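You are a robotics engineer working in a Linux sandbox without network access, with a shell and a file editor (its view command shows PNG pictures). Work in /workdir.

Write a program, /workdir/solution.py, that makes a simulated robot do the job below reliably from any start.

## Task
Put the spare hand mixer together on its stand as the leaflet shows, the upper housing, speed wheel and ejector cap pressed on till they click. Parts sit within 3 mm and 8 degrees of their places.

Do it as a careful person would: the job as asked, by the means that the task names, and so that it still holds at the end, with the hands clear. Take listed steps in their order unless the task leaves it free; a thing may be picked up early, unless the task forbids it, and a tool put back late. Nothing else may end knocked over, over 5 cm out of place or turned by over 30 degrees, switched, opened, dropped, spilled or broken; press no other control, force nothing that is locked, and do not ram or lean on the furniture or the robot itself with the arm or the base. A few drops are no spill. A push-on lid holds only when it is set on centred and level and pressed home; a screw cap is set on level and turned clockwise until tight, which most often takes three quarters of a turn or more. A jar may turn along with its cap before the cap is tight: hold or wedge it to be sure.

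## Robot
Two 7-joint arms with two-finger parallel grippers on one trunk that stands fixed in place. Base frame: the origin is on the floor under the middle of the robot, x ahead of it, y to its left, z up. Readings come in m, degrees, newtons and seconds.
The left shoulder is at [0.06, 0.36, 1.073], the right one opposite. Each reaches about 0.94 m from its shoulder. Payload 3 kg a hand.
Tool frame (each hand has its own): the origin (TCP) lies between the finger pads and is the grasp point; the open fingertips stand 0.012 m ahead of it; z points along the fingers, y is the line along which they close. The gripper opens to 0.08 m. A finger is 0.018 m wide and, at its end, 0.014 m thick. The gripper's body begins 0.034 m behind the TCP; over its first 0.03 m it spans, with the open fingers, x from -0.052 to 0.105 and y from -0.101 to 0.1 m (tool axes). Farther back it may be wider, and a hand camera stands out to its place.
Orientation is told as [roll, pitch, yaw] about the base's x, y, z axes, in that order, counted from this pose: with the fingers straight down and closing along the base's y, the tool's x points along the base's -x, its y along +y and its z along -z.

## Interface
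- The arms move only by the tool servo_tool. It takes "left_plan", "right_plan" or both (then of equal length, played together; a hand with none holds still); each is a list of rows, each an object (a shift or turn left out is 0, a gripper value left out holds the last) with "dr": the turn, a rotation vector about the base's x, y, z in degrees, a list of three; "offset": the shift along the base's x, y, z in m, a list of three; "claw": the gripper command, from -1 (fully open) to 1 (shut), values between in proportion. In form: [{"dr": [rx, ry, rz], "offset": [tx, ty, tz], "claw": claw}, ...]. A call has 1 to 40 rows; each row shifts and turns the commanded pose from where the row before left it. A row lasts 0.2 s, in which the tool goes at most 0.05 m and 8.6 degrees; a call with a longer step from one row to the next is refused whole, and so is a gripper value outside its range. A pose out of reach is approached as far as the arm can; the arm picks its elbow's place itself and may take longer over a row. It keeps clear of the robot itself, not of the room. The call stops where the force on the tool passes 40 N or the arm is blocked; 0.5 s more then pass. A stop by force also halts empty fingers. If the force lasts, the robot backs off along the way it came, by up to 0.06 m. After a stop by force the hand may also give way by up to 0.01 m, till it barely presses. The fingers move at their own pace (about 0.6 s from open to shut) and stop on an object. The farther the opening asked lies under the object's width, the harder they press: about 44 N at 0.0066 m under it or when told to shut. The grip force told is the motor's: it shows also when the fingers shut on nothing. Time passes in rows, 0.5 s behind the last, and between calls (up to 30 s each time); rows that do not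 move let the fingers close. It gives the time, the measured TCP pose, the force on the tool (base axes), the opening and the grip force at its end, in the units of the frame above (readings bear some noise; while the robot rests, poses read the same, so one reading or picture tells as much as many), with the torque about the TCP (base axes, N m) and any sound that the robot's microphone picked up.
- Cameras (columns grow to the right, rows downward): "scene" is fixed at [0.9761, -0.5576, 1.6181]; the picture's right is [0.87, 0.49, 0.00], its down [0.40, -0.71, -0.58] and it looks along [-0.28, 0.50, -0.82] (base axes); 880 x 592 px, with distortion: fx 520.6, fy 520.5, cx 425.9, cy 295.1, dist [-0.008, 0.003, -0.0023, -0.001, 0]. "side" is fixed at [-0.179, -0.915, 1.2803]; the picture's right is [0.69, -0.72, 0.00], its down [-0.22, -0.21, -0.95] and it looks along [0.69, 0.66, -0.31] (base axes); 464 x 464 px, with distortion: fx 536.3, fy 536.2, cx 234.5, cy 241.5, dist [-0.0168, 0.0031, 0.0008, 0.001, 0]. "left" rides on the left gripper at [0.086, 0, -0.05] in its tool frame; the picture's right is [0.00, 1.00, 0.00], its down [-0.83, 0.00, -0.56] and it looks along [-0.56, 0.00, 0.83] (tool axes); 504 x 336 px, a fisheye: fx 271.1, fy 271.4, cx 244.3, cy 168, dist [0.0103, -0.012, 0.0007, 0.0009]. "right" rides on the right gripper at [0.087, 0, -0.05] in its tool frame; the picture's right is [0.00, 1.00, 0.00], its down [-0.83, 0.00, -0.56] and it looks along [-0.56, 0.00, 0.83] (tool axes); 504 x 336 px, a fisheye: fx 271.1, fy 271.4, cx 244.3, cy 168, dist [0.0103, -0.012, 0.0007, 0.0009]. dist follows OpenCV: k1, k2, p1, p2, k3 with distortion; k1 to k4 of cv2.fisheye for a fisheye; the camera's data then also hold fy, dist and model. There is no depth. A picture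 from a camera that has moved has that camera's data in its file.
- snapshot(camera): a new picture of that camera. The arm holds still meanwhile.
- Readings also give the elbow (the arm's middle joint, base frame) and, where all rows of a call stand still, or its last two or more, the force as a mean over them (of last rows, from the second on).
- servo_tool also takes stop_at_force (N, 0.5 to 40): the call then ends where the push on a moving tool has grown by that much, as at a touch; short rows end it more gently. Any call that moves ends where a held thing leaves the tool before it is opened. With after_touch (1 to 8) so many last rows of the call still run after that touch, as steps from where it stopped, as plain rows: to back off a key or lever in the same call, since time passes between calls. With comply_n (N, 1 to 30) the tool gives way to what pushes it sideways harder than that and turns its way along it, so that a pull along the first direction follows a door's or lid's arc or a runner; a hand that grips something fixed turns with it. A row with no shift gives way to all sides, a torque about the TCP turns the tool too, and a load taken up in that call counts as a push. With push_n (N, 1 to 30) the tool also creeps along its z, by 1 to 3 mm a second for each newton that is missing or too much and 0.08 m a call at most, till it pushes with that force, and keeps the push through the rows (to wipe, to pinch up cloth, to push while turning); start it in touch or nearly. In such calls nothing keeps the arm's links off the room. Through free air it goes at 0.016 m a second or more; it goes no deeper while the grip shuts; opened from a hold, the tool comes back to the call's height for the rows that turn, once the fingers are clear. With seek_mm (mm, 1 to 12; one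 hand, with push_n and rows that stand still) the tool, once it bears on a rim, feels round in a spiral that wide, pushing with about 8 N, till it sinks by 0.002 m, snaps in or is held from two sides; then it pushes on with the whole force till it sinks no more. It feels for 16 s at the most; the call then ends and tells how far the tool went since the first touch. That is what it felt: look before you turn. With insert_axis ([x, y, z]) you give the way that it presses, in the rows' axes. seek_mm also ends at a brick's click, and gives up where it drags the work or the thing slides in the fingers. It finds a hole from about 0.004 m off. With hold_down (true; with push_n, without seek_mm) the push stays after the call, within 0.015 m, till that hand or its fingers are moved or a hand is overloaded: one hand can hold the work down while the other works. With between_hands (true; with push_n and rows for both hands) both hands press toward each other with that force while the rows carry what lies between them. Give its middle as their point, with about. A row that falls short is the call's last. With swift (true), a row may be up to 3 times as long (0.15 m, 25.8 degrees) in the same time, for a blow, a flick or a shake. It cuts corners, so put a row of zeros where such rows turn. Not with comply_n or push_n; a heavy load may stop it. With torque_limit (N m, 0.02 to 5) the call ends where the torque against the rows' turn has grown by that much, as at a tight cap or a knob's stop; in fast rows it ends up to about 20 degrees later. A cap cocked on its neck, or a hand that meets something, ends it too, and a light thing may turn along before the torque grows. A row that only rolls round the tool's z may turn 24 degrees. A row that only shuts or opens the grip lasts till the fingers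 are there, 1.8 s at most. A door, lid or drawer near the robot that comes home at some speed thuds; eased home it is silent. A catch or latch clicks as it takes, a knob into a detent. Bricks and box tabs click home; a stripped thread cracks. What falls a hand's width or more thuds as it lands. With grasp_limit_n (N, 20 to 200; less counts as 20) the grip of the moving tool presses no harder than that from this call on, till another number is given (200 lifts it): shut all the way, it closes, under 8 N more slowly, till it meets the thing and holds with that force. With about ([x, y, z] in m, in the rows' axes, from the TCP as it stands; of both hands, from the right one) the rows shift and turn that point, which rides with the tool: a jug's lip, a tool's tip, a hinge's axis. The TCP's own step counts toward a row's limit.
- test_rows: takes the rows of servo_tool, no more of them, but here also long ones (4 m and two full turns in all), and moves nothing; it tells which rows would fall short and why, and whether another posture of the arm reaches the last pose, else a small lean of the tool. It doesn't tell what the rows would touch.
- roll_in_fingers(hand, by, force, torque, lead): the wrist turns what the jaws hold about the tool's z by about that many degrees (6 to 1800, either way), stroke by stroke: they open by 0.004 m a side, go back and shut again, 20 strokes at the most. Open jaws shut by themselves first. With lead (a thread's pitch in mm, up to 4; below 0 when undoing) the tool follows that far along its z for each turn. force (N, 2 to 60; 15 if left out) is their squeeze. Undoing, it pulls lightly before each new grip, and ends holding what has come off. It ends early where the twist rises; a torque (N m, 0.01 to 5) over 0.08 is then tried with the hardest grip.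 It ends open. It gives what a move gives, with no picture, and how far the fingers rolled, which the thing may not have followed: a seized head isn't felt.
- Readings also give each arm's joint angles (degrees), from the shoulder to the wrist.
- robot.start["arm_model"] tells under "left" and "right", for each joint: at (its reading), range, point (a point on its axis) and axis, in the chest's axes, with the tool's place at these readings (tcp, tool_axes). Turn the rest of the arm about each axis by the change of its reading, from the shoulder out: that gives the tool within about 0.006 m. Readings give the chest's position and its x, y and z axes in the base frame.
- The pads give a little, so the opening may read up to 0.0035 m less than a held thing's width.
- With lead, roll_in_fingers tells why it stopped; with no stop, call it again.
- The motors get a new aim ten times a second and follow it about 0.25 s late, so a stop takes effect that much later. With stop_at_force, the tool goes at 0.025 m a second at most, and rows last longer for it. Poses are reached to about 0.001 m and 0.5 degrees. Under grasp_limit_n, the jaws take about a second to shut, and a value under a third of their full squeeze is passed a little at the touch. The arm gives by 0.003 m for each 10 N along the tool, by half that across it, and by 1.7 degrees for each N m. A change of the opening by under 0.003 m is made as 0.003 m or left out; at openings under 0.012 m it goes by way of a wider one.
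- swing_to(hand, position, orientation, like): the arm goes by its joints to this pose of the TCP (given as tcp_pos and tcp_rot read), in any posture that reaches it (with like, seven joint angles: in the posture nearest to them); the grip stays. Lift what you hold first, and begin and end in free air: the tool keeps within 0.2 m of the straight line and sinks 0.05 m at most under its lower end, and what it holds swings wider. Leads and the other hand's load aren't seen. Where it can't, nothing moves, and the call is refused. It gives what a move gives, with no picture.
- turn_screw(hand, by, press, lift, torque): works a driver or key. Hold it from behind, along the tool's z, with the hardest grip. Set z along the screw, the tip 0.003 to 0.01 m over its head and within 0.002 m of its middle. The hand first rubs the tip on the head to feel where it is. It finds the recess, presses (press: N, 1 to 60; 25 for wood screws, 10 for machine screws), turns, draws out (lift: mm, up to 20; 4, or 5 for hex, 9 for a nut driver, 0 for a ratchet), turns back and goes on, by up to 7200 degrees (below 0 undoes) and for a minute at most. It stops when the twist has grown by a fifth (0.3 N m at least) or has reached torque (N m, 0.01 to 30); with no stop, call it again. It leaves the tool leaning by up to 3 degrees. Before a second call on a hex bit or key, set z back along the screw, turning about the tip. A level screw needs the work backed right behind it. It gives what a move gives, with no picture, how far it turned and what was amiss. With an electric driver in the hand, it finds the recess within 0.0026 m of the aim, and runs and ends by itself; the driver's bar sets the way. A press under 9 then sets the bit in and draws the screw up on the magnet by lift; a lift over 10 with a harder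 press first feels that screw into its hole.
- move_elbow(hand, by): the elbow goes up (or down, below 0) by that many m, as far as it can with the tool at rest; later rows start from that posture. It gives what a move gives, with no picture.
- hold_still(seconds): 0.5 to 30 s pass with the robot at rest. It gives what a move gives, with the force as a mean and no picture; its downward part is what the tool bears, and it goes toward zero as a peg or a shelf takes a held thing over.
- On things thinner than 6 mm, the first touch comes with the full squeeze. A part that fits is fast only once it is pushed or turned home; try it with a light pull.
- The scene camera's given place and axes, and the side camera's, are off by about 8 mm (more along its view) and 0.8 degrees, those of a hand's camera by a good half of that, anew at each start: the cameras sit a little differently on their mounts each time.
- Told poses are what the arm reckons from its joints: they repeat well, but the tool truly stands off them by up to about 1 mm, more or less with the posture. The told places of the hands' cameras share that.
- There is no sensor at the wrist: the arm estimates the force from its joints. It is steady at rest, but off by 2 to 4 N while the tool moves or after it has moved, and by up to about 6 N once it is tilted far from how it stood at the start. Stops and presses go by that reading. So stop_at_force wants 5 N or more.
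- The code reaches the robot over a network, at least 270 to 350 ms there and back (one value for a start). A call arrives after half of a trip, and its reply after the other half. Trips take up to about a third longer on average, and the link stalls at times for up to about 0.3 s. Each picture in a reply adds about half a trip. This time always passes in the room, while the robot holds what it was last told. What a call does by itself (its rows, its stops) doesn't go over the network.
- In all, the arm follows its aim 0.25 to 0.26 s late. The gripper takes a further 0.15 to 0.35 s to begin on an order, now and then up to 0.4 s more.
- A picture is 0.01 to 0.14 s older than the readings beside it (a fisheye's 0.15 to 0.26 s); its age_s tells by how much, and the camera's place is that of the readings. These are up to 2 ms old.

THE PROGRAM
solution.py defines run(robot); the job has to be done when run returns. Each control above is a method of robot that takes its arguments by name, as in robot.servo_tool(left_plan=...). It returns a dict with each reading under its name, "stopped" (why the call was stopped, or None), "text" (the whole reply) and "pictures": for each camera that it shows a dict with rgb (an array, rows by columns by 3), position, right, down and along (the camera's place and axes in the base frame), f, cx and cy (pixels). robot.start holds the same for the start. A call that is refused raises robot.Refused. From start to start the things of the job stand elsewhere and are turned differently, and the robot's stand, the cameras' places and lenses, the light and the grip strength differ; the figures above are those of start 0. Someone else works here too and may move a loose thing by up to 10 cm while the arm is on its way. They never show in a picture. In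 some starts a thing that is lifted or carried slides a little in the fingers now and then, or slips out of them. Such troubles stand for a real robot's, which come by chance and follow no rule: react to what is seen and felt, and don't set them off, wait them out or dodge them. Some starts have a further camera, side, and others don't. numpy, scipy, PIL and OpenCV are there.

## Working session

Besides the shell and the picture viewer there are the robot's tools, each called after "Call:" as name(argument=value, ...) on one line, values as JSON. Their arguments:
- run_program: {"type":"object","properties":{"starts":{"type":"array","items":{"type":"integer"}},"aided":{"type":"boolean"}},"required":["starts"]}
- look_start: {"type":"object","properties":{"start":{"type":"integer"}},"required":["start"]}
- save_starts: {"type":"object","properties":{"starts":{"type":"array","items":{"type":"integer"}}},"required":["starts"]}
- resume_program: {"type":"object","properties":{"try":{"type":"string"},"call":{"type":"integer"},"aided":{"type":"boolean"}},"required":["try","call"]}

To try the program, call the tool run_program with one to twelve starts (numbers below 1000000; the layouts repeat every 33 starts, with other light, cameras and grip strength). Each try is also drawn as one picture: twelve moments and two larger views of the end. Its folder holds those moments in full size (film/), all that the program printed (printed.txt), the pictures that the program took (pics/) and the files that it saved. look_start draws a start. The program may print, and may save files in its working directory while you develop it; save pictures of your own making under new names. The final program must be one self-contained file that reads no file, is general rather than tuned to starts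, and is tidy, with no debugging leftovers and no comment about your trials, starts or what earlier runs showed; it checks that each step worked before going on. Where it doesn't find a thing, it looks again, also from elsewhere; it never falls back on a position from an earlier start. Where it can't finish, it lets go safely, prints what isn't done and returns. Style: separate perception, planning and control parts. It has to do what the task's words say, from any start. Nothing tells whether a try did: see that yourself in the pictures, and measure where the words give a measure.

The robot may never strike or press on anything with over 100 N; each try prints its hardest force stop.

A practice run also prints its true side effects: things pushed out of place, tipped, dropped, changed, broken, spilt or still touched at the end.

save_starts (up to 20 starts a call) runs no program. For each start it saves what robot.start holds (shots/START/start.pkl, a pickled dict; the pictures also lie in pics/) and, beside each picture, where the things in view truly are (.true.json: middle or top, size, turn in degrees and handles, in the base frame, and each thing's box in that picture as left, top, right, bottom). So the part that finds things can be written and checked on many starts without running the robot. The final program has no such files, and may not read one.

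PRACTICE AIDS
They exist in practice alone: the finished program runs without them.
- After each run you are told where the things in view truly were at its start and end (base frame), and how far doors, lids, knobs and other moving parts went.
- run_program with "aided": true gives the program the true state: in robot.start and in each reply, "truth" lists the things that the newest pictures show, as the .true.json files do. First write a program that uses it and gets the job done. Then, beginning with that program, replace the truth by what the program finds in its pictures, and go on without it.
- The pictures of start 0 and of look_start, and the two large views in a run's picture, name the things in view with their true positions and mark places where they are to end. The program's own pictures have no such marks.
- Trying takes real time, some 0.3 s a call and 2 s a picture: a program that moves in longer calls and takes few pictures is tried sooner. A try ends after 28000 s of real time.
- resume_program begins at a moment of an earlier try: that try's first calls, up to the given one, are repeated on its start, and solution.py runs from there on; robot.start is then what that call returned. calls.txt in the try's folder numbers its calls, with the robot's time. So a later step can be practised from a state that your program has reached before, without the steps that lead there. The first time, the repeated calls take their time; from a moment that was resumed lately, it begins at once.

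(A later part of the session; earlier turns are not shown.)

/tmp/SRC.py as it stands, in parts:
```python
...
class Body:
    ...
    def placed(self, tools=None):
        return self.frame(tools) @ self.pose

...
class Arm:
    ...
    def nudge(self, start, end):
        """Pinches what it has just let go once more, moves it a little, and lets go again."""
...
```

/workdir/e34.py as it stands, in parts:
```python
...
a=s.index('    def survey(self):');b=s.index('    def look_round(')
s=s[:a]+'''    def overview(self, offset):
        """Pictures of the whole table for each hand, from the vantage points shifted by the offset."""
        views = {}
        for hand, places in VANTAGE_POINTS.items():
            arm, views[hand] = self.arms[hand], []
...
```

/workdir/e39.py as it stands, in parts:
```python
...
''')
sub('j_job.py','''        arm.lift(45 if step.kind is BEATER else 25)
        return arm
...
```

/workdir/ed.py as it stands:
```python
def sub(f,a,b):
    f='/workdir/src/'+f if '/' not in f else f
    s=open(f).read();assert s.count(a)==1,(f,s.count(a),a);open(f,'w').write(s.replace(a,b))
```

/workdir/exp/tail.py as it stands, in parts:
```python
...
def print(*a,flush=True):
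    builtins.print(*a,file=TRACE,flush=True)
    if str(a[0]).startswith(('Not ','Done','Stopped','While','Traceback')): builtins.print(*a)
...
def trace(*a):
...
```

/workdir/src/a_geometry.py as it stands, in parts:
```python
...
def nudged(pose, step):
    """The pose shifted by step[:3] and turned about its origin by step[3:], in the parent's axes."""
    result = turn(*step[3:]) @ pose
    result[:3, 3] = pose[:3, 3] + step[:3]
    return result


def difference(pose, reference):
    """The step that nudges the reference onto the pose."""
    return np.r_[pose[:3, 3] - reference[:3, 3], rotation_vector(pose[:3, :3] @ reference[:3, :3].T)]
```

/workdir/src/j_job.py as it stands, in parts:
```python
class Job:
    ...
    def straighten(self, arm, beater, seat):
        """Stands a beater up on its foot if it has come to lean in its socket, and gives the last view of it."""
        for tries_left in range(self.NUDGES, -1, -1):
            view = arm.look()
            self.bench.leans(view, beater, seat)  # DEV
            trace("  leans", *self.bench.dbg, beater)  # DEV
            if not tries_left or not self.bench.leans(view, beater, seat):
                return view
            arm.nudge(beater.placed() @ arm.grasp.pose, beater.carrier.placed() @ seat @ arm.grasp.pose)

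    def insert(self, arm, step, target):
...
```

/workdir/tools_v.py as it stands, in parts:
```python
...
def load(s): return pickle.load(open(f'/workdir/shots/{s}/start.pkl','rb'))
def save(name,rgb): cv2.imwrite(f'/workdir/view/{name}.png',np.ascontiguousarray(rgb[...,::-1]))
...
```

```bash
cd /workdir && export OMP_NUM_THREADS=1 OPENBLAS_NUM_THREADS=1 && python springs.py 041 && cp view/a.png view/b.png; awk '$2>780 && /snapshot/{printf "%s:%s ",$1,$2}' runs/041_start465/calls.txt; echo; ls runs/041_start465/pics/*.png | tail -22 | xargs -n1 basename | tr '\n' ' '; python - <<'E'
from PIL import Image
import numpy as np,glob,json
F=sorted(glob.glob('runs/041_start465/pics/*_right.png'))[-9:]
for f in F: j=json.load(open(f[:-3]+'json'));print(f[-13:],np.round(np.array(j['position'])*1000,1))
I=[np.array(Image.open(k).convert('RGB')) for k in F]
Image.fromarray(np.vstack([np.hstack(I[i:i+3]) for i in (0,3,6)])).save('view/a.png')
E
```

```text
310:799.9 318:818.4 325:831.5 333:846.6 341:861.6 348:874.6 355:887.9 359:905.9 366:926.3 370:939.1 379:964.3 387:981.7 394:995.3 401:1008.4 409:1023.5 416:1037.0 423:1050.2 426:1061.1 
332_right.png 335_left.png 342_left.png 345_right.png 355_right.png 363_right.png 370_right.png 379_right.png 387_right.png 394_right.png 402_right.png 406_left.png 413_left.png 418_right.png 427_right.png 435_right.png 443_right.png 450_right.png 458_right.png 465_right.png 473_right.png 476_right.png 418_right.png [ 697.7  -53.9 1042.3]
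427_right.png [ 736.3 -256.   935. ]
435_right.png [ 740.1 -302.   893.8]
443_right.png [ 735.6 -301.5  895.1]
450_right.png [ 736.  -302.   894.7]
458_right.png [ 736.3 -302.1  895.1]
465_right.png [ 736.4 -301.9  895.1]
473_right.png [ 736.  -301.7  894.4]
476_right.png [ 585.6 -206.4  909.9]
```

View /workdir/view/b.png

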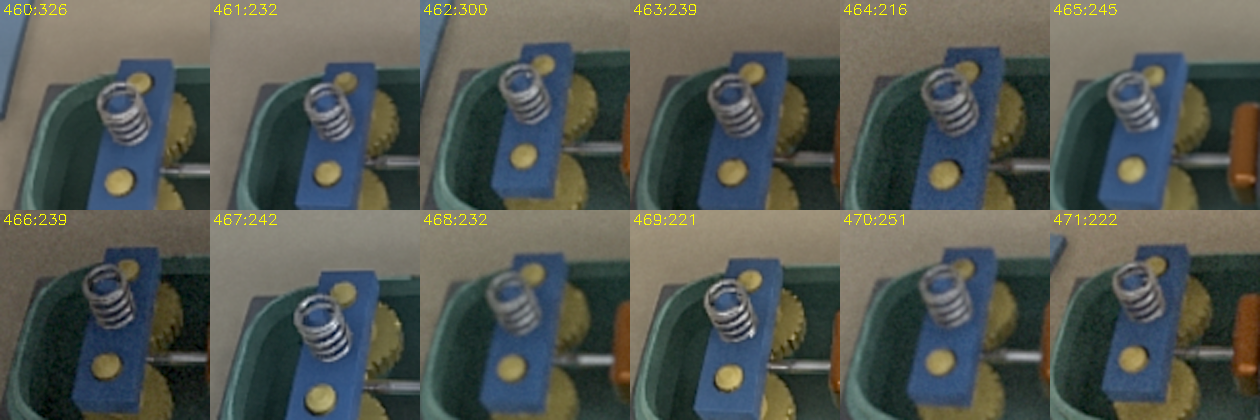

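View /workdir/view/a.png

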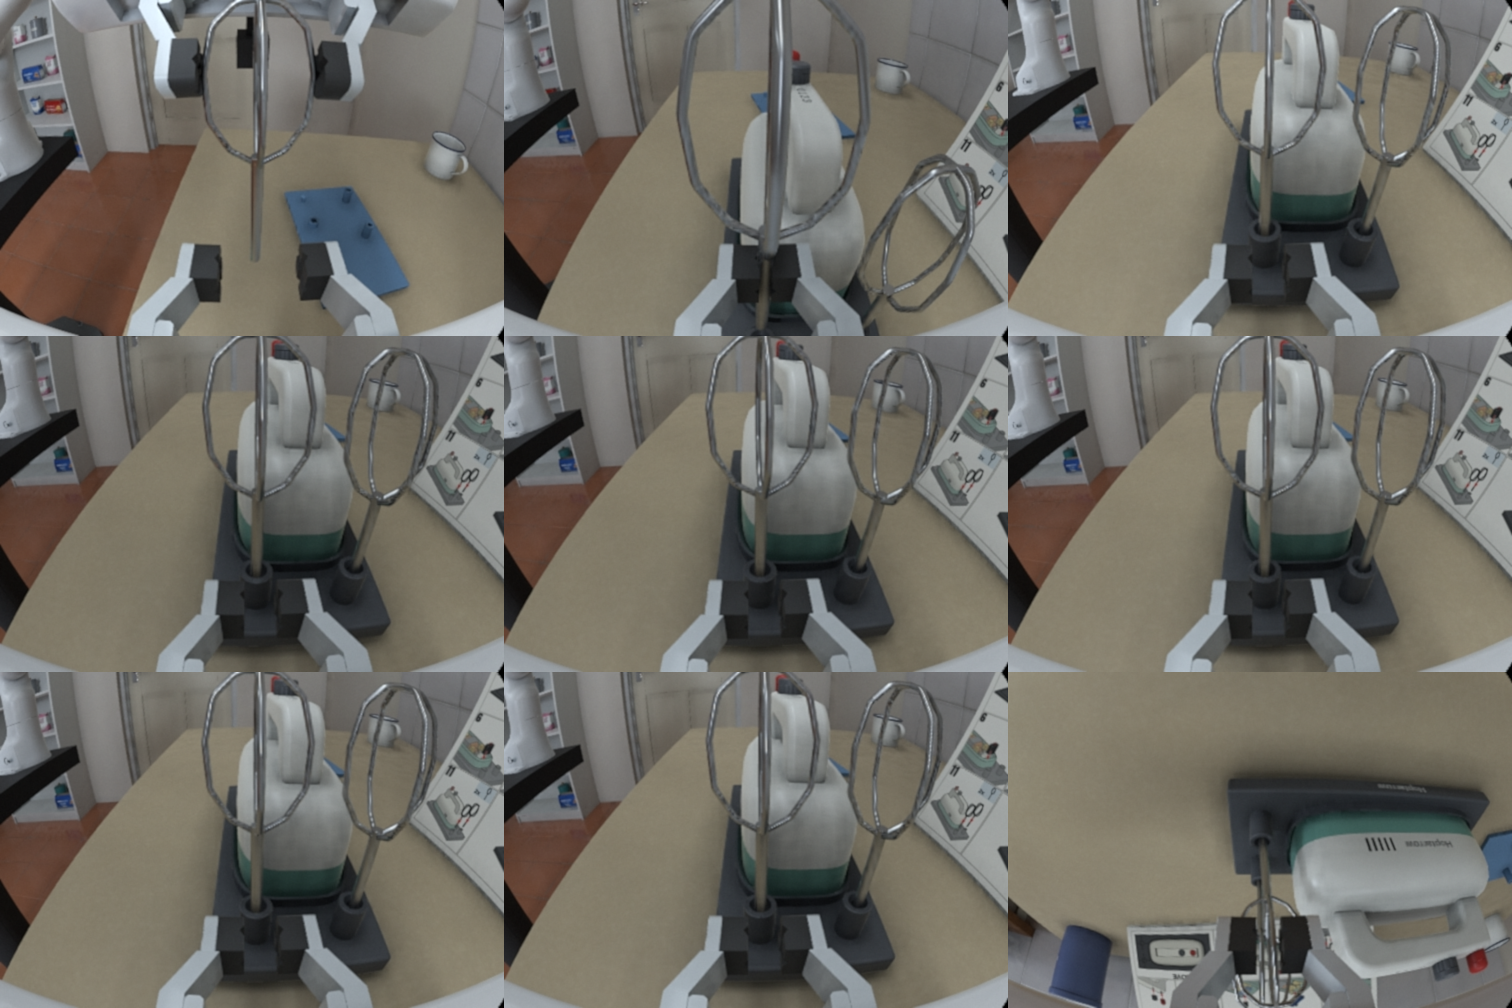

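```bash
cd /workdir && for r in runs/03[4-9]_start*; do [ -f $r/trace.txt ] && grep -h "leans\|nudged\|pinched" $r/trace.txt | grep -B2 -A1 nudged | cut -c1-130 | sed "s/^/${r:6:2}_${r:14} /"; done | grep -v -- "--$" | tail -75
```

```text
35_5 [115]   leans 0.46 [0.1 0.1] err[-0.  -1.1 -0.3] yaw-1 lean0/0
35_7 [113]   leans 0.52 [-1.3  1.2] err[ 1.5 -0.8 -0.4] yaw1 lean2/3
35_7 [116]   pinched 4.60 [-0.4 -0.2 -0.6  0.2 -0.1 -0.1]
35_7 [117]   nudged [ 0.5 -1.2  0.1  1.2  1.3  1.3] [ 0.3  0.5 -0.1 -0.1  0.   0.2] [-1.6, 1.9, -3.5]
35_7 [120]   leans 0.58 [ 0.2 -1.1] err[-0.4 -1.8 -0.3] yaw1 lean1/0
35_9 [87]   leans 0.52 [-2.3  1.4] err[-0.5 -0.4 -0.3] yaw-1 lean3/3
35_9 [90]   pinched 4.80 [ 0.5  0.3  0.1  0.3  0.1 -0.2]
35_9 [91]   nudged [ 1.9 -1.3 -0.   1.4  2.2 -0.8] [-0.3  0.1  0.  -0.  -0.1  0.1] [-2.9, -2.2, 1.2]
35_9 [94]   leans 0.56 [-0.8  2.1] err[-0.2 -0.5 -0.3] yaw-2 lean2/3
35_9 [97]   pinched 4.60 [ 0.3  0.3 -0.4  0.  -0.1 -0.1]
35_9 [98]   nudged [ 1.1 -2.   0.   2.1  0.8 -1.4] [-0.2  0.8 -0.2 -0.4 -0.   0.3] [-1.2, -1.9, 2.5]
35_9 [101]   leans 0.52 [ 0.4 -0.3] err[ 0.  -0.4 -0.3] yaw3 lean1/0
35_9 [132]   leans 0.61 [-0.   2.3] err[ 0.5 -0.3 -0.5] yaw1 lean2/3
35_9 [135]   pinched 4.80 [-0.3  0.1 -0.7  0.1  0.1 -0. ]
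35_9 [136]   nudged [-0.2 -2.1  0.2  2.3  0.   0.3] [-0.2  0.6  0.2 -0.1 -0.  -0.1] [-2.2, -1.9, -0.1]
35_9 [139]   leans 0.60 [ 0.4 -0.4] err[ 1.2 -0.6 -0.4] yaw1 lean1/0
36_453 [83]   leans 0.65 [-1.3 -1.6] err[ 0.5 -0.8 -0.6] yaw-1 lean2/3
36_453 [88]   pinched 4.80 [-0.4  0.1  0.1  0.1  0.1  0.2]
36_453 [89]   nudged [ 1.4  1.4  0.5 -1.6  1.3  1. ] [-0.6 -0.1 -0.4 -0.3 -0.2 -0.1] [-4.0, -2.7, -2.0]
36_453 [92]   leans 0.64 [-1.  -0.1] err[ 0.7 -0.9 -0.1] yaw1 lean1/2
36_453 [124]   leans 0.68 [-0.5  2.9] err[ 1.5 -0.2 -0.8] yaw0 lean3/3
36_453 [127]   pinched 4.80 [-0.6  0.4  0.5 -0.  -0.1 -0.2]
36_453 [128]   nudged [-0.3 -2.9  0.5  2.9  0.5 -0.2] [ 0.6  0.3 -0.4 -0.2  0.3  0.3] [-5.2, 1.4, -3.3]
36_453 [131]   leans 0.69 [0.2 0.1] err[ 1.4 -0.6 -0.9] yaw-0 lean0/0
38_11 [127]   leans 0.70 [-0.9 -2.4] err[0.7 0.4 0.3] yaw0 lean3/3
38_11 [130]   pinched 4.60 [-0.3  0.6  0.1  0.2  0.1  0.1]
38_11 [131]   nudged [ 0.3  1.9 -0.5 -2.3  0.9  1.9] [ 0.3 -0.1  0.7  0.4  0.  -0.1] [-0.6, 1.0, 7.1]
38_11 [134]   leans 0.66 [ 0.1 -0.3] err[ 0.7 -0.1  0.3] yaw-1 lean0/0
38_11 [224]   leans 0.68 [-2.6  0.3] err[0.8 0.9 0.2] yaw0 lean3/3
38_11 [227]   pinched 4.60 [-0.4 -0.2 -0.2  0.   0.   0.3]
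38_11 [228]   nudged [ 1.6 -0.6 -0.4  0.3  2.6  0.6] [-0.1  0.1  0.4  0.2 -0.3 -0.3] [-3.7, -0.1, 4.4]
38_11 [231]   leans 0.73 [-3.   0.8] err[0.3 0.4 0.1] yaw-1 lean3/3
38_11 [234]   pinched 4.60 [-0.  -0.   0.2 -0.1  0.4  0.2]
38_11 [235]   nudged [ 1.9 -0.9 -0.3  0.9  3.  -2.4] [-0.3  0.3  0.7 -0.2 -0.2  0.2] [-1.6, 0.9, 5.3]
38_11 [238]   leans 0.69 [-2.3  1.9] err[0.2 0.7 0.2] yaw-3 lean3/3
38_11 [241]   pinched 4.60 [-0.3  0.2  0.2  0.1  0.2 -0.5]
38_11 [242]   nudged [ 1.3 -1.8 -0.3  1.9  2.4  0.2] [-0.1  0.3  0.3 -0.  -0.3  0.4] [-2.5, 0.4, 6.1]
38_11 [245]   leans 0.67 [-0.1 -0.1] err[0.8 0.2 0.2] yaw1 lean0/0
38_3 [185]   leans 0.68 [-1.4  1.4] err[-2.2  0.4 -0.8] yaw-0 lean2/0
38_3 [189]   pinched 4.50 [-0.4  0.2  0.7  0.1 -0.2 -0.1]
38_3 [190]   nudged [ 1.2 -1.2  0.6  1.3  1.4  0.3] [-0.3  0.4  0.1  0.1 -0.1  0.2] [-0.5, 1.5, -1.0]
38_3 [193]   leans 0.66 [-1.6  2. ] err[-2.7  2.2 -0.9] yaw-0 lean3/0
38_3 [196]   pinched 4.50 [ 0.3 -0.1  0.7  0.   0.1 -0.4]
38_3 [197]   nudged [ 1.6 -1.8  0.7  2.1  1.5 -1.8] [-0.3  0.2  0.  -0.  -0.2  0.1] [-0.8, 2.1, -0.5]
38_3 [200]   leans 0.66 [-2.   4.2] err[-3.2  0.8 -0.8] yaw0 lean5/3
38_3 [203]   pinched 4.50 [-0.1 -0.1  0.6 -0.1  0.4  0.2]
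38_3 [204]   nudged [-0.5 -2.6 -0.2  2.9 -0.1  1.6] [ 0.2  0.3  0.6  0.2 -0.2 -0. ] [0.4, 0.4, 0.2]
38_3 [207]   leans 0.76 [-2.4  0.2] err[-0.  -0.9 -0. ] yaw0 lean2/3
38_3 [212]   pinched 4.50 [-0.2  0.7  1.1  0.2  0.1  0. ]
38_3 [213]   nudged [ 1.7 -0.4 -0.2  0.2  2.5  1.1] [ 0.3  0.3  1.2  0.2 -0.2  0.4] [-3.0, 1.2, 4.2]
38_3 [216]   leans 0.74 [-0.2  2.7] err[-0.3  0.2 -0.1] yaw1 lean3/2
38_3 [219]   pinched 4.50 [ 0.  -0.3 -0.1  0.2  0.2  0. ]
38_3 [220]   nudged [ 1.1 -3.5  0.6  3.9  1.6  1.5] [ 0.1  0.8 -0.2 -0.1  0.  -0.3] [-1.0, 1.8, -3.3]
38_3 [223]   leans 0.66 [-1.5  4.7] err[-2.9  1.5 -1. ] yaw0 lean5/3
39_11 [104]   leans 0.69 [-3.   0.5] err[ 0.7 -0.2  0.2] yaw-0 lean3/3
39_11 [107]   pinched 4.60 [-0.5 -0.2 -0.1 -0.   0.4  0. ]
39_11 [108]   nudged [ 1.6 -0.4 -0.5  0.6  2.9 -0.1] [-0.2 -0.3  0.2 -0.1 -0.2  0.2] [-3.6, 1.2, 4.3]
39_11 [111]   leans 0.67 [-0.2 -0.1] err[ 0.3 -0.1  0.3] yaw-0 lean0/0
39_3 [136]   leans 0.66 [-0.6  2.5] err[ 0.  -0.9  0.2] yaw0 lean3/3
39_3 [139]   pinched 4.50 [-0.6  0.3 -0.6  0.3 -0.3 -0. ]
39_3 [140]   nudged [ 0.1 -2.5 -0.4  2.7  0.7  1.3] [ 0.2  0.5 -0.4 -0.1  0.1 -0. ] [-1.0, 4.6, -2.5]
39_3 [143]   leans 0.69 [-1.7  2. ] err[ 0.1 -0.6  0.3] yaw1 lean3/3
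39_3 [146]   pinched 4.50 [-0.6 -0.1 -0.1 -0.  -0.1  0.1]
39_3 [147]   nudged [ 0.7 -1.8 -0.6  2.   1.7  1.1] [-0.1 -0.1  0.5 -0.2  0.  -0.2] [0.3, 2.8, -1.8]
39_3 [150]   leans 0.65 [ 0.1 -0.4] err[-0.2 -0.4  0.3] yaw0 lean0/0
39_441 [158]   leans 0.69 [0.1 2.1] err[ 0.9 -0.7  0.2] yaw-0 lean2/3
39_441 [161]   pinched 4.60 [-0.2 -0.5  0.3 -0.3  0.2 -0. ]
39_441 [162]   nudged [-0.3 -2.  -0.4  2.1 -0.1  0.3] [ 0.1  0.2  0.6  0.1 -0.1 -0.2] [-1.9, -1.2, 2.6]
39_441 [165]   leans 0.67 [-2.9  0.5] err[ 0.6 -0.7  0.2] yaw-1 lean3/3
39_441 [169]   pinched 4.60 [-0.2  0.1 -0.9  0.3 -0.1  0. ]
39_441 [170]   nudged [ 1.9 -0.6 -0.4  0.5  2.9 -2.4] [-0.3  0.6  0.5 -0.  -0.   0.3] [-0.6, -1.7, -0.8]
39_441 [173]   leans 0.71 [0.1 2.2] err[ 0.5 -0.6  0.3] yaw1 lean2/2
39_441 [176]   pinched 4.60 [ 0.1  0.7 -0.1 -0.1 -0.  -0.5]
39_441 [177]   nudged [-0.  -2.  -0.4  2.2 -0.1 -2.8] [-0.1  0.7  0.3  0.1  0.1  0.3] [-1.4, 1.9, 1.8]
39_441 [180]   leans 0.69 [ 0.  -0.2] err[ 0.9 -0.6  0.2] yaw-0 lean0/0
```

```bash
cd /workdir && grep -n "def nudged" -A8 src/a_geometry.py; grep -n "def difference" -A5 src/a_geometry.py; cat > e40.py <<'E'
from ed import sub
sub('j_job.py','''        for tries_left in range(self.NUDGES, -1, -1):
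''','''        aim = seat      # goes farther past upright each time that the beater falls back
        for tries_left in range(self.NUDGES, -1, -1):
''')
sub('j_job.py','''            arm.nudge(beater.placed() @ arm.grasp.pose, beater.carrier.placed() @ seat @ arm.grasp.pose)
''','''            aim = nudged(aim, 0.25 * difference(seat, beater.pose) * [0, 0, 0, 1, 1, 0])
            arm.nudge(beater.placed() @ arm.grasp.pose, beater.carrier.placed() @ aim @ arm.grasp.pose)
''')
E
python e40.py && grep -n "def straighten" -A13 src/j_job.py && ./mk "only=[0,9,12,13]"
```

```text
90:def nudged(pose, step):
91-    """The pose shifted by step[:3] and turned about its origin by step[3:], in the parent's axes."""
92-    result = turn(*step[3:]) @ pose
93-    result[:3, 3] = pose[:3, 3] + step[:3]
94-    return result
95-
96-
97-def difference(pose, reference):
98-    """The step that nudges the reference onto the pose."""
97:def difference(pose, reference):
98-    """The step that nudges the reference onto the pose."""
99-    return np.r_[pose[:3, 3] - reference[:3, 3], rotation_vector(pose[:3, :3] @ reference[:3, :3].T)]
304:    def straighten(self, arm, beater, seat):
305-        """Stands a beater up on its foot if it has come to lean in its socket, and gives the last view of it."""
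306-        aim = seat      # goes farther past upright each time that the beater falls back
307-        for tries_left in range(self.NUDGES, -1, -1):
308-            view = arm.look()
309-            self.bench.leans(view, beater, seat)  # DEV
310-            trace("  leans", *self.bench.dbg, beater)  # DEV
311-            if not tries_left or not self.bench.leans(view, beater, seat):
312-                return view
313-            aim = nudged(aim, 0.25 * difference(seat, beater.pose) * [0, 0, 0, 1, 1, 0])
314-            arm.nudge(beater.placed() @ arm.grasp.pose, beater.carrier.placed() @ aim @ arm.grasp.pose)
315-
316-    def insert(self, arm, step, target):
317-        """Lowers the part by feel, tries the likeliest spot beside where it stays high, and presses catches home."""
```

Call:
run_program(starts=[465,441], aided=true)

```text
start 465: the program ran to its end; ended at 498 s after 166 calls; force stops 0; side effects: none; picture: runs/042_start465/film.png
truly, at the start (base frame, m): lower mixer housing middle [0.617, 0.131, 0.757], turned -96.0 degrees; worm wheel middle [0.775, 0.224, 0.77], turned -79.0 degrees; brush holder middle [0.69, -0.262, 0.758], turned -72.0 degrees; spare beater middle [0.842, 0.283, 0.819], turned -79.0 degrees; worm wheel middle [0.787, 0.165, 0.77], turned -79.0 degrees; brush holder middle [0.657, -0.278, 0.758], turned -58.0 degrees; spare beater middle [0.858, 0.204, 0.819], turned -79.0 degrees; mixer motor middle [0.63, -0.129, 0.758], turned -72.0 degrees; speed switch middle [0.599, -0.354, 0.759], turned -55.0 degrees; ejector yoke middle [0.603, -0.229, 0.752], turned -106.0 degrees; ejector spring middle [0.765, 0.278, 0.756], turned -79.0 degrees; upper mixer housing middle [0.865, -0.358, 0.791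], turned -92.0 degrees; speed wheel middle [0.709, -0.343, 0.747], turned -75.0 degrees; ejector cap middle [0.774, -0.42, 0.749], turned -62.0 degrees; drying board middle [0.819, 0.207, 0.756], turned -79.0 degrees; mixer stand middle [0.764, -0.106, 0.763], turned -90.0 degrees
truly, at the end (base frame, m): lower mixer housing middle [0.765, -0.091, 0.777], turned -90.0 degrees; worm wheel middle [0.775, 0.224, 0.77], turned -79.0 degrees; brush holder middle [0.69, -0.262, 0.758], turned -72.0 degrees; spare beater middle [0.792, -0.208, 0.831], turned -95.0 degrees; worm wheel middle [0.787, 0.165, 0.77], turned -79.0 degrees; brush holder middle [0.657, -0.278, 0.758], turned -58.0 degrees; spare beater middle [0.736, -0.208, 0.831], turned 177.0 degrees; mixer motor middle [0.63, -0.129, 0.758], turned -72.0 degrees; speed switch middle [0.599, -0.354, 0.759], turned -55.0 degrees; ejector yoke middle [0.603, -0.229, 0.752], turned -106.0 degrees; ejector spring middle [0.765, 0.278, 0.756], turned -79.0 degrees; upper mixer housing middle [0.765, -0.091, 0.84], turned -90.0 degrees; speed wheel middle [0.709, -0.343, 0.747], turned -75.0 degrees; ejector cap middle [0.774, -0.42, 0.749], turned -62.0 degrees
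Done: the mixer is assembled.

start 441: the program ran to its end; ended at 405 s after 133 calls; force stops 0; side effects: none; picture: runs/042_start441/film.png
truly, at the start (base frame, m): lower mixer housing middle [0.62, 0.163, 0.757], turned -101.0 degrees; worm wheel middle [0.794, 0.178, 0.77], turned -82.0 degrees; brush holder middle [0.567, -0.203, 0.758], turned -90.0 degrees; spare beater middle [0.865, 0.233, 0.819], turned -82.0 degrees; worm wheel middle [0.802, 0.119, 0.77], turned -82.0 degrees; brush holder middle [0.667, -0.306, 0.758], turned -120.0 degrees; spare beater middle [0.875, 0.154, 0.819], turned -82.0 degrees; mixer motor middle [0.603, -0.075, 0.758], turned -90.0 degrees; speed switch middle [0.623, -0.327, 0.759], turned -121.0 degrees; ejector yoke middle [0.664, -0.257, 0.752], turned -109.0 degrees; ejector spring middle [0.787, 0.233, 0.756], turned -82.0 degrees; upper mixer housing middle [0.825, -0.407, 0.791], turned -75.0 degrees; speed wheel middle [0.716, -0.308, 0.747], turned -76.0 degrees; ejector cap middle [0.693, -0.442, 0.749], turned -76.0 degrees; drying board middle [0.837, 0.159, 0.756], turned -82.0 degrees; mixer stand middle [0.764, -0.106, 0.763], turned -90.0 degrees
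truly, at the end (base frame, m): lower mixer housing middle [0.765, -0.09, 0.777], turned -90.0 degrees; worm wheel middle [0.794, 0.178, 0.77], turned -82.0 degrees; brush holder middle [0.567, -0.203, 0.758], turned -90.0 degrees; spare beater middle [0.792, -0.208, 0.831], turned -179.0 degrees; worm wheel middle [0.802, 0.119, 0.77], turned -82.0 degrees; brush holder middle [0.667, -0.306, 0.758], turned -120.0 degrees; spare beater middle [0.737, -0.208, 0.831], turned -180.0 degrees; mixer motor middle [0.603, -0.075, 0.758], turned -90.0 degrees; speed switch middle [0.623, -0.327, 0.759], turned -121.0 degrees; ejector yoke middle [0.664, -0.257, 0.752], turned -109.0 degrees; ejector spring middle [0.787, 0.233, 0.756], turned -82.0 degrees; upper mixer housing middle [0.765, -0.09, 0.84], turned -90.0 degrees; speed wheel middle [0.716, -0.308, 0.747], turned -76.0 degrees; ejector cap middle [0.693, -0.442, 0.749], turned -76.0 degrees
Done: the mixer is assembled.
```

```bash
cd /workdir; for r in runs/042_start*; do echo $r; grep -h "leans\|nudged\|pinched\|Setback" $r/trace.txt | cut -c1-130; done
```

```text
runs/042_start441
[80]   leans 0.65 [0.8 1.4] err[ 0.8 -0.8  0.4] yaw0 lean2/2
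[83]   pinched 4.60 [-0.8 -0.2  0.5  0.2  0.1 -0. ]
[84]   nudged [-1.5 -1.5 -0.6  1.8 -1.  -0.1] [ 0.7  0.4  0.9 -0.2  0.   0. ] [-4.9, -0.2, 4.4]
[87]   leans 0.63 [-2.   1.5] err[ 0.3 -0.5  0.4] yaw-0 lean3/3
[90]   pinched 4.60 [-0.3 -0.3  0.1  0.   0.1 -0.2]
[91]   nudged [ 1.6 -2.  -0.6  2.2  2.4  0.2] [-0.3 -0.1  0.7 -0.  -0.3  0.1] [-0.9, -0.6, 0.5]
[94]   leans 0.69 [-0.1 -0.1] err[ 0.5 -0.5  0.3] yaw-0 lean0/0
[129]   leans 0.69 [-0.1  0. ] err[ 0.  -0.2  0.2] yaw-0 lean0/0
runs/042_start465
Setback: the upper housing has slipped out.
[110]   leans 0.71 [ 0.  -1.5] err[0.1 0.5 0.3] yaw0 lean1/2
[113]   pinched 4.60 [ 0.5 -0.5  0.1  0.1 -0.1  0.5]
[114]   nudged [-0.1  1.5 -0.6 -1.8 -0.   1.8] [-0.1  0.1  0.8 -0.1 -0.1 -0.3] [-1.4, 0.6, 1.0]
[117]   leans 0.68 [ 0.9 -2. ] err[ 0.1 -0.2  0.3] yaw-0 lean2/3
[121]   pinched 4.60 [-0.2 -0.  -0.2 -0.1  0.2 -0.3]
[122]   nudged [-1.   2.4 -0.5 -2.7 -1.2  5.3] [ 0.2 -0.1  0.3  0.2 -0.2  0.2] [-0.9, -0.1, -0.3]
[125]   leans 0.67 [-0.   0.4] err[0.4 0.7 0.4] yaw1 lean0/0
[155]   leans 0.68 [2.1 1.2] err[ 0.2 -0.2  0.2] yaw-0 lean2/3
[158]   pinched 4.60 [-0.2 -0.2  0.6  0.1 -0.   0.3]
[159]   nudged [-1.9 -1.5 -0.4  1.6 -2.6  0.2] [ 0.1  0.7  0.8  0.2  0.3 -0.2] [0.3, 0.9, 1.3]
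[162]   leans 0.64 [-0.1 -0.1] err[-0.1  0.2  0.2] yaw1 lean0/0
```

```bash
cd /workdir && ./fin && python lint.py solution.py; awk 'length>120' solution.py | wc -l; grep -c "DEV\|trace(\|dbg\|open(\|pickle\|truth" solution.py; diff old/final40.py solution.py; cp solution.py old/final43.py; rm -rf old/v43; cp -r src old/v43
```

```text
put_down unused local {'ghost'}
0
0
2306a2307
>         aim = seat      # goes farther past upright each time that the beater falls back
2311c2312,2313
<             arm.nudge(beater.placed() @ arm.grasp.pose, beater.carrier.placed() @ seat @ arm.grasp.pose)
---
>             aim = nudged(aim, 0.25 * difference(seat, beater.pose) * [0, 0, 0, 1, 1, 0])
>             arm.nudge(beater.placed() @ arm.grasp.pose, beater.carrier.placed() @ aim @ arm.grasp.pose)
```

Call:
run_program(starts=[472,473,474,475,476,498])

```text
start 472: the program ran to its end; ended at 835 s after 338 calls; force stops 0; side effects: none; picture: runs/043_start472/film.png
truly, at the start (base frame, m): lower mixer housing middle [0.681, 0.209, 0.757], turned -108.0 degrees; worm wheel middle [0.807, 0.241, 0.77], turned -89.0 degrees; brush holder middle [0.677, -0.193, 0.758], turned -127.0 degrees; spare beater middle [0.883, 0.287, 0.819], turned -89.0 degrees; worm wheel middle [0.809, 0.181, 0.77], turned -89.0 degrees; brush holder middle [0.612, -0.336, 0.758], turned -85.0 degrees; spare beater middle [0.885, 0.207, 0.819], turned -89.0 degrees; mixer motor middle [0.633, -0.097, 0.758], turned -95.0 degrees; speed switch middle [0.6, -0.386, 0.759], turned -59.0 degrees; ejector yoke middle [0.658, -0.255, 0.752], turned -102.0 degrees; ejector spring middle [0.806, 0.296, 0.756], turned -89.0 degrees; upper mixer housing middle [0.831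, -0.424, 0.791], turned -69.0 degrees; speed wheel middle [0.597, -0.29, 0.747], turned -95.0 degrees; ejector cap middle [0.722, -0.416, 0.749], turned -102.0 degrees; mixer stand middle [0.764, -0.106, 0.763], turned -90.0 degrees
truly, at the end (base frame, m): lower mixer housing middle [0.765, -0.089, 0.777], turned -90.0 degrees; worm wheel middle [0.747, -0.039, 0.788], turned -107.0 degrees; brush holder middle [0.746, -0.123, 0.782], turned -91.0 degrees; spare beater middle [0.736, -0.208, 0.831], turned -180.0 degrees; worm wheel middle [0.782, -0.039, 0.788], turned -103.0 degrees; brush holder middle [0.785, -0.123, 0.782], turned -90.0 degrees; spare beater middle [0.792, -0.208, 0.831], turned -179.0 degrees; mixer motor middle [0.765, -0.086, 0.782], turned -90.0 degrees; speed switch middle [0.765, -0.163, 0.783], turned -90.0 degrees; ejector yoke middle [0.764, -0.04, 0.81], turned -90.0 degrees; upper mixer housing middle [0.765, -0.089, 0.84], turned -90.0 degrees; speed wheel middle [0.765, -0.069, 0.889], turned -4.0 degrees; ejector cap middle [0.765, -0.033, 0.891], turned 63.0 degrees
Done: the mixer is assembled.

start 473: the program ran to its end; ended at 870 s after 351 calls; force stops 0; side effects: none; picture: runs/043_start473/film.png
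truly, at the start (base frame, m): lower mixer housing middle [0.67, 0.17, 0.757], turned -117.0 degrees; worm wheel middle [0.825, 0.212, 0.77], turned -98.0 degrees; brush holder middle [0.603, -0.316, 0.758], turned -112.0 degrees; spare beater middle [0.908, 0.245, 0.819], turned -98.0 degrees; worm wheel middle [0.817, 0.152, 0.77], turned -98.0 degrees; brush holder middle [0.641, -0.382, 0.758], turned -96.0 degrees; spare beater middle [0.897, 0.166, 0.819], turned -98.0 degrees; mixer motor middle [0.652, -0.036, 0.758], turned -105.0 degrees; speed switch middle [0.631, -0.477, 0.759], turned -94.0 degrees; ejector yoke middle [0.624, -0.276, 0.752], turned -86.0 degrees; ejector spring middle [0.833, 0.266, 0.756], turned -98.0 degrees; upper mixer housing middle [0.849, -0.353, 0.791], turned -117.0 degrees; speed wheel middle [0.628, -0.198, 0.747], turned -126.0 degrees; ejector cap middle [0.719, -0.397, 0.749], turned -127.0 degrees; mixer stand middle [0.764, -0.106, 0.763], turned -90.0 degrees; drying board middle [0.861, 0.181, 0.756], turned -98.0 degrees
truly, at the end (base frame, m): lower mixer housing middle [0.765, -0.089, 0.777], turned -90.0 degrees; worm wheel middle [0.747, -0.039, 0.788], turned -81.0 degrees; brush holder middle [0.785, -0.123, 0.782], turned -90.0 degrees; spare beater middle [0.792, -0.208, 0.831], turned -178.0 degrees; worm wheel middle [0.782, -0.039, 0.788], turned -113.0 degrees; brush holder middle [0.745, -0.123, 0.782], turned -90.0 degrees; spare beater middle [0.736, -0.208, 0.831], turned -179.0 degrees; mixer motor middle [0.765, -0.086, 0.782], turned -90.0 degrees; speed switch middle [0.765, -0.163, 0.783], turned -90.0 degrees; ejector yoke middle [0.765, -0.04, 0.81], turned -90.0 degrees; upper mixer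 housing middle [0.765, -0.089, 0.84], turned -90.0 degrees; speed wheel middle [0.765, -0.069, 0.889], turned -35.0 degrees; ejector cap middle [0.765, -0.033, 0.891], turned 42.0 degrees
Done: the mixer is assembled.

start 474: the program ran to its end; ended at 814 s after 337 calls; force stops 0; side effects: none; picture: runs/043_start474/film.png
truly, at the start (base frame, m): lower mixer housing middle [0.62, 0.163, 0.757], turned -101.0 degrees; worm wheel middle [0.794, 0.178, 0.77], turned -82.0 degrees; brush holder middle [0.567, -0.203, 0.758], turned -90.0 degrees; spare beater middle [0.865, 0.233, 0.819], turned -82.0 degrees; worm wheel middle [0.802, 0.119, 0.77], turned -82.0 degrees; brush holder middle [0.667, -0.306, 0.758], turned -120.0 degrees; spare beater middle [0.875, 0.154, 0.819], turned -82.0 degrees; mixer motor middle [0.603, -0.075, 0.758], turned -90.0 degrees; speed switch middle [0.623, -0.327, 0.759], turned -121.0 degrees; ejector yoke middle [0.664, -0.257, 0.752], turned -109.0 degrees; ejector spring middle [0.787, 0.233, 0.756], turned -82.0 degrees; upper mixer housing middle [0.825, -0.407, 0.791], turned -75.0 degrees; speed wheel middle [0.716, -0.308, 0.747], turned -76.0 degrees; ejector cap middle [0.693, -0.442, 0.749], turned -76.0 degrees; mixer stand middle [0.764, -0.106, 0.763], turned -90.0 degrees; drying board middle [0.837, 0.159, 0.756], turned -82.0 degrees
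truly, at the end (base frame, m): lower mixer housing middle [0.765, -0.09, 0.777], turned -90.0 degrees; worm wheel middle [0.747, -0.04, 0.788], turned -83.0 degrees; brush holder middle [0.745, -0.123, 0.782], turned -90.0 degrees; spare beater middle [0.792, -0.208, 0.831], turned -179.0 degrees; worm wheel middle [0.782, -0.04, 0.788], turned -55.0 degrees; brush holder middle [0.785, -0.123, 0.782], turned -90.0 degrees; spare beater middle [0.736, -0.208, 0.831], turned 179.0 degrees; mixer motor middle [0.765, -0.086, 0.782], turned -90.0 degrees; speed switch middle [0.765, -0.164, 0.783], turned -91.0 degrees; ejector yoke middle [0.764, -0.041, 0.81], turned -90.0 degrees; ejector spring middle [0.764, -0.041, 0.815], turned -128.0 degrees; upper mixer housing middle [0.765, -0.09, 0.84], turned -90.0 degrees; speed wheel middle [0.765, -0.07, 0.889], turned -12.0 degrees; ejector cap middle [0.765, -0.034, 0.891], turned 94.0 degrees
Done: the mixer is assembled.

start 475: the program ran to its end; ended at 891 s after 342 calls; force stops 0; side effects: none; picture: runs/043_start475/film.png
truly, at the start (base frame, m): lower mixer housing middle [0.656, 0.22, 0.757], turned -108.0 degrees; worm wheel middle [0.808, 0.26, 0.77], turned -95.0 degrees; brush holder middle [0.671, -0.28, 0.758], turned -87.0 degrees; spare beater middle [0.889, 0.299, 0.819], turned -95.0 degrees; worm wheel middle [0.803, 0.201, 0.77], turned -95.0 degrees; brush holder middle [0.721, -0.352, 0.758], turned -59.0 degrees; spare beater middle [0.882, 0.219, 0.819], turned -95.0 degrees; mixer motor middle [0.615, -0.049, 0.758], turned -75.0 degrees; speed switch middle [0.632, -0.464, 0.759], turned -59.0 degrees; ejector yoke middle [0.618, -0.264, 0.752],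 turned -69.0 degrees; ejector spring middle [0.813, 0.315, 0.756], turned -95.0 degrees; upper mixer housing middle [0.795, -0.346, 0.791], turned -91.0 degrees; speed wheel middle [0.637, -0.326, 0.747], turned -89.0 degrees; ejector cap middle [0.713, -0.427, 0.749], turned -104.0 degrees; mixer stand middle [0.764, -0.106, 0.763], turned -90.0 degrees; drying board middle [0.846, 0.232, 0.756], turned -95.0 degrees
truly, at the end (base frame, m): lower mixer housing middle [0.765, -0.089, 0.777], turned -90.0 degrees; worm wheel middle [0.748, -0.039, 0.788], turned -79.0 degrees; brush holder middle [0.785, -0.123, 0.782], turned -90.0 degrees; spare beater middle [0.792, -0.208, 0.831], turned -176.0 degrees; worm wheel middle [0.782, -0.039, 0.788], turned -110.0 degrees; brush holder middle [0.746, -0.123, 0.782], turned -90.0 degrees; spare beater middle [0.736, -0.208, 0.831], turned -180.0 degrees; mixer motor middle [0.765, -0.086, 0.782], turned -90.0 degrees; speed switch middle [0.765, -0.163, 0.783], turned -90.0 degrees; ejector yoke middle [0.766, -0.039, 0.81], turned -90.0 degrees; ejector spring middle [0.766, -0.04, 0.815], turned -59.0 degrees; upper mixer housing middle [0.765, -0.089, 0.84], turned -90.0 degrees; speed wheel middle [0.765, -0.069, 0.889], turned 2.0 degrees; ejector cap middle [0.765, -0.033, 0.891], turned 62.0 degrees
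Done: the mixer is assembled.

start 476: the program ran to its end; ended at 859 s after 334 calls; force stops 0; side effects: none; picture: runs/043_start476/film.png
truly, at the start (base frame, m): lower mixer housing middle [0.658, 0.221, 0.757], turned -91.0 degrees; worm wheel middle [0.806, 0.204, 0.77], turned -80.0 degrees; brush holder middle [0.644, -0.263, 0.758], turned -110.0 degrees; spare beater middle [0.874, 0.261, 0.819], turned -80.0 degrees; worm wheel middle [0.817, 0.144, 0.77], turned -80.0 degrees; brush holder middle [0.64, -0.39, 0.758], turned -55.0 degrees; spare beater middle [0.889, 0.183, 0.819], turned -80.0 degrees; mixer motor middle [0.643, -0.005, 0.758], turned -99.0 degrees; speed switch middle [0.65, -0.441, 0.759], turned -106.0 degrees; ejector yoke middle [0.639, -0.198, 0.752], turned -100.0 degrees; ejector spring middle [0.797, 0.258, 0.756], turned -80.0 degrees; upper mixer housing middle [0.841, -0.389, 0.791], turned -99.0 degrees; speed wheel middle [0.748, -0.305, 0.747], turned -92.0 degrees; ejector cap middle [0.748, -0.442, 0.749], turned -119.0 degrees; mixer stand middle [0.764, -0.106, 0.763], turned -90.0 degrees
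truly, at the end (base frame, m): lower mixer housing middle [0.765, -0.09, 0.777], turned -90.0 degrees; worm wheel middle [0.747, -0.039, 0.788], turned -86.0 degrees; brush holder middle [0.785, -0.123, 0.782], turned -91.0 degrees; spare beater middle [0.792, -0.208, 0.831], turned -178.0 degrees; worm wheel middle [0.782, -0.039, 0.788], turned -91.0 degrees; brush holder middle [0.745, -0.123, 0.782], turned -90.0 degrees; spare beater middle [0.737, -0.208, 0.831], turned -180.0 degrees; mixer motor middle [0.765, -0.087, 0.782], turned -90.0 degrees; speed switch middle [0.765, -0.164, 0.783], turned -90.0 degrees; ejector yoke middle [0.765, -0.04, 0.81], turned -90.0 degrees; ejector spring middle [0.765, -0.04, 0.815], turned -137.0 degrees; upper mixer housing middle [0.765, -0.09, 0.84], turned -90.0 degrees; speed wheel middle [0.765, -0.07, 0.889], turned -51.0 degrees; ejector cap middle [0.765, -0.034, 0.891], turned 47.0 degrees
Done: the mixer is assembled.

start 498: the program ran to its end; ended at 931 s after 361 calls; force stops 0; side effects: none; picture: runs/043_start498/film.png
truly, at the start (base frame, m): lower mixer housing middle [0.617, 0.131, 0.757], turned -96.0 degrees; worm wheel middle [0.775, 0.224, 0.77], turned -79.0 degrees; brush holder middle [0.69, -0.262, 0.758], turned -72.0 degrees; spare beater middle [0.842, 0.283, 0.819], turned -79.0 degrees; worm wheel middle [0.787, 0.165, 0.77], turned -79.0 degrees; brush holder middle [0.657, -0.278, 0.758], turned -58.0 degrees; spare beater middle [0.858, 0.204, 0.819], turned -79.0 degrees; mixer motor middle [0.63, -0.129, 0.758], turned -72.0 degrees; speed switch middle [0.599, -0.354, 0.759], turned -55.0 degrees; ejector yoke middle [0.603, -0.229, 0.752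], turned -106.0 degrees; ejector spring middle [0.765, 0.278, 0.756], turned -79.0 degrees; upper mixer housing middle [0.865, -0.358, 0.791], turned -92.0 degrees; speed wheel middle [0.709, -0.343, 0.747], turned -75.0 degrees; ejector cap middle [0.774, -0.42, 0.749], turned -62.0 degrees; drying board middle [0.819, 0.207, 0.756], turned -79.0 degrees; mixer stand middle [0.764, -0.106, 0.763], turned -90.0 degrees
truly, at the end (base frame, m): lower mixer housing middle [0.764, -0.09, 0.777], turned -89.0 degrees; worm wheel middle [0.746, -0.04, 0.788], turned -81.0 degrees; brush holder middle [0.744, -0.123, 0.782], turned -90.0 degrees; spare beater middle [0.792, -0.208, 0.831], turned -92.0 degrees; worm wheel middle [0.781, -0.04, 0.788], turned -83.0 degrees; brush holder middle [0.784, -0.123, 0.782], turned -88.0 degrees; spare beater middle [0.737, -0.208, 0.831], turned 178.0 degrees; mixer motor middle [0.764, -0.086, 0.782], turned -89.0 degrees; speed switch middle [0.764, -0.164, 0.783], turned -89.0 degrees; ejector yoke middle [0.764, -0.041, 0.81], turned -89.0 degrees; upper mixer housing middle [0.764, -0.09, 0.84], turned -89.0 degrees; speed wheel middle [0.764, -0.07, 0.889], turned 15.0 degrees; ejector cap middle [0.763, -0.034, 0.891], turned 97.0 degrees
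Done: the mixer is assembled.
```

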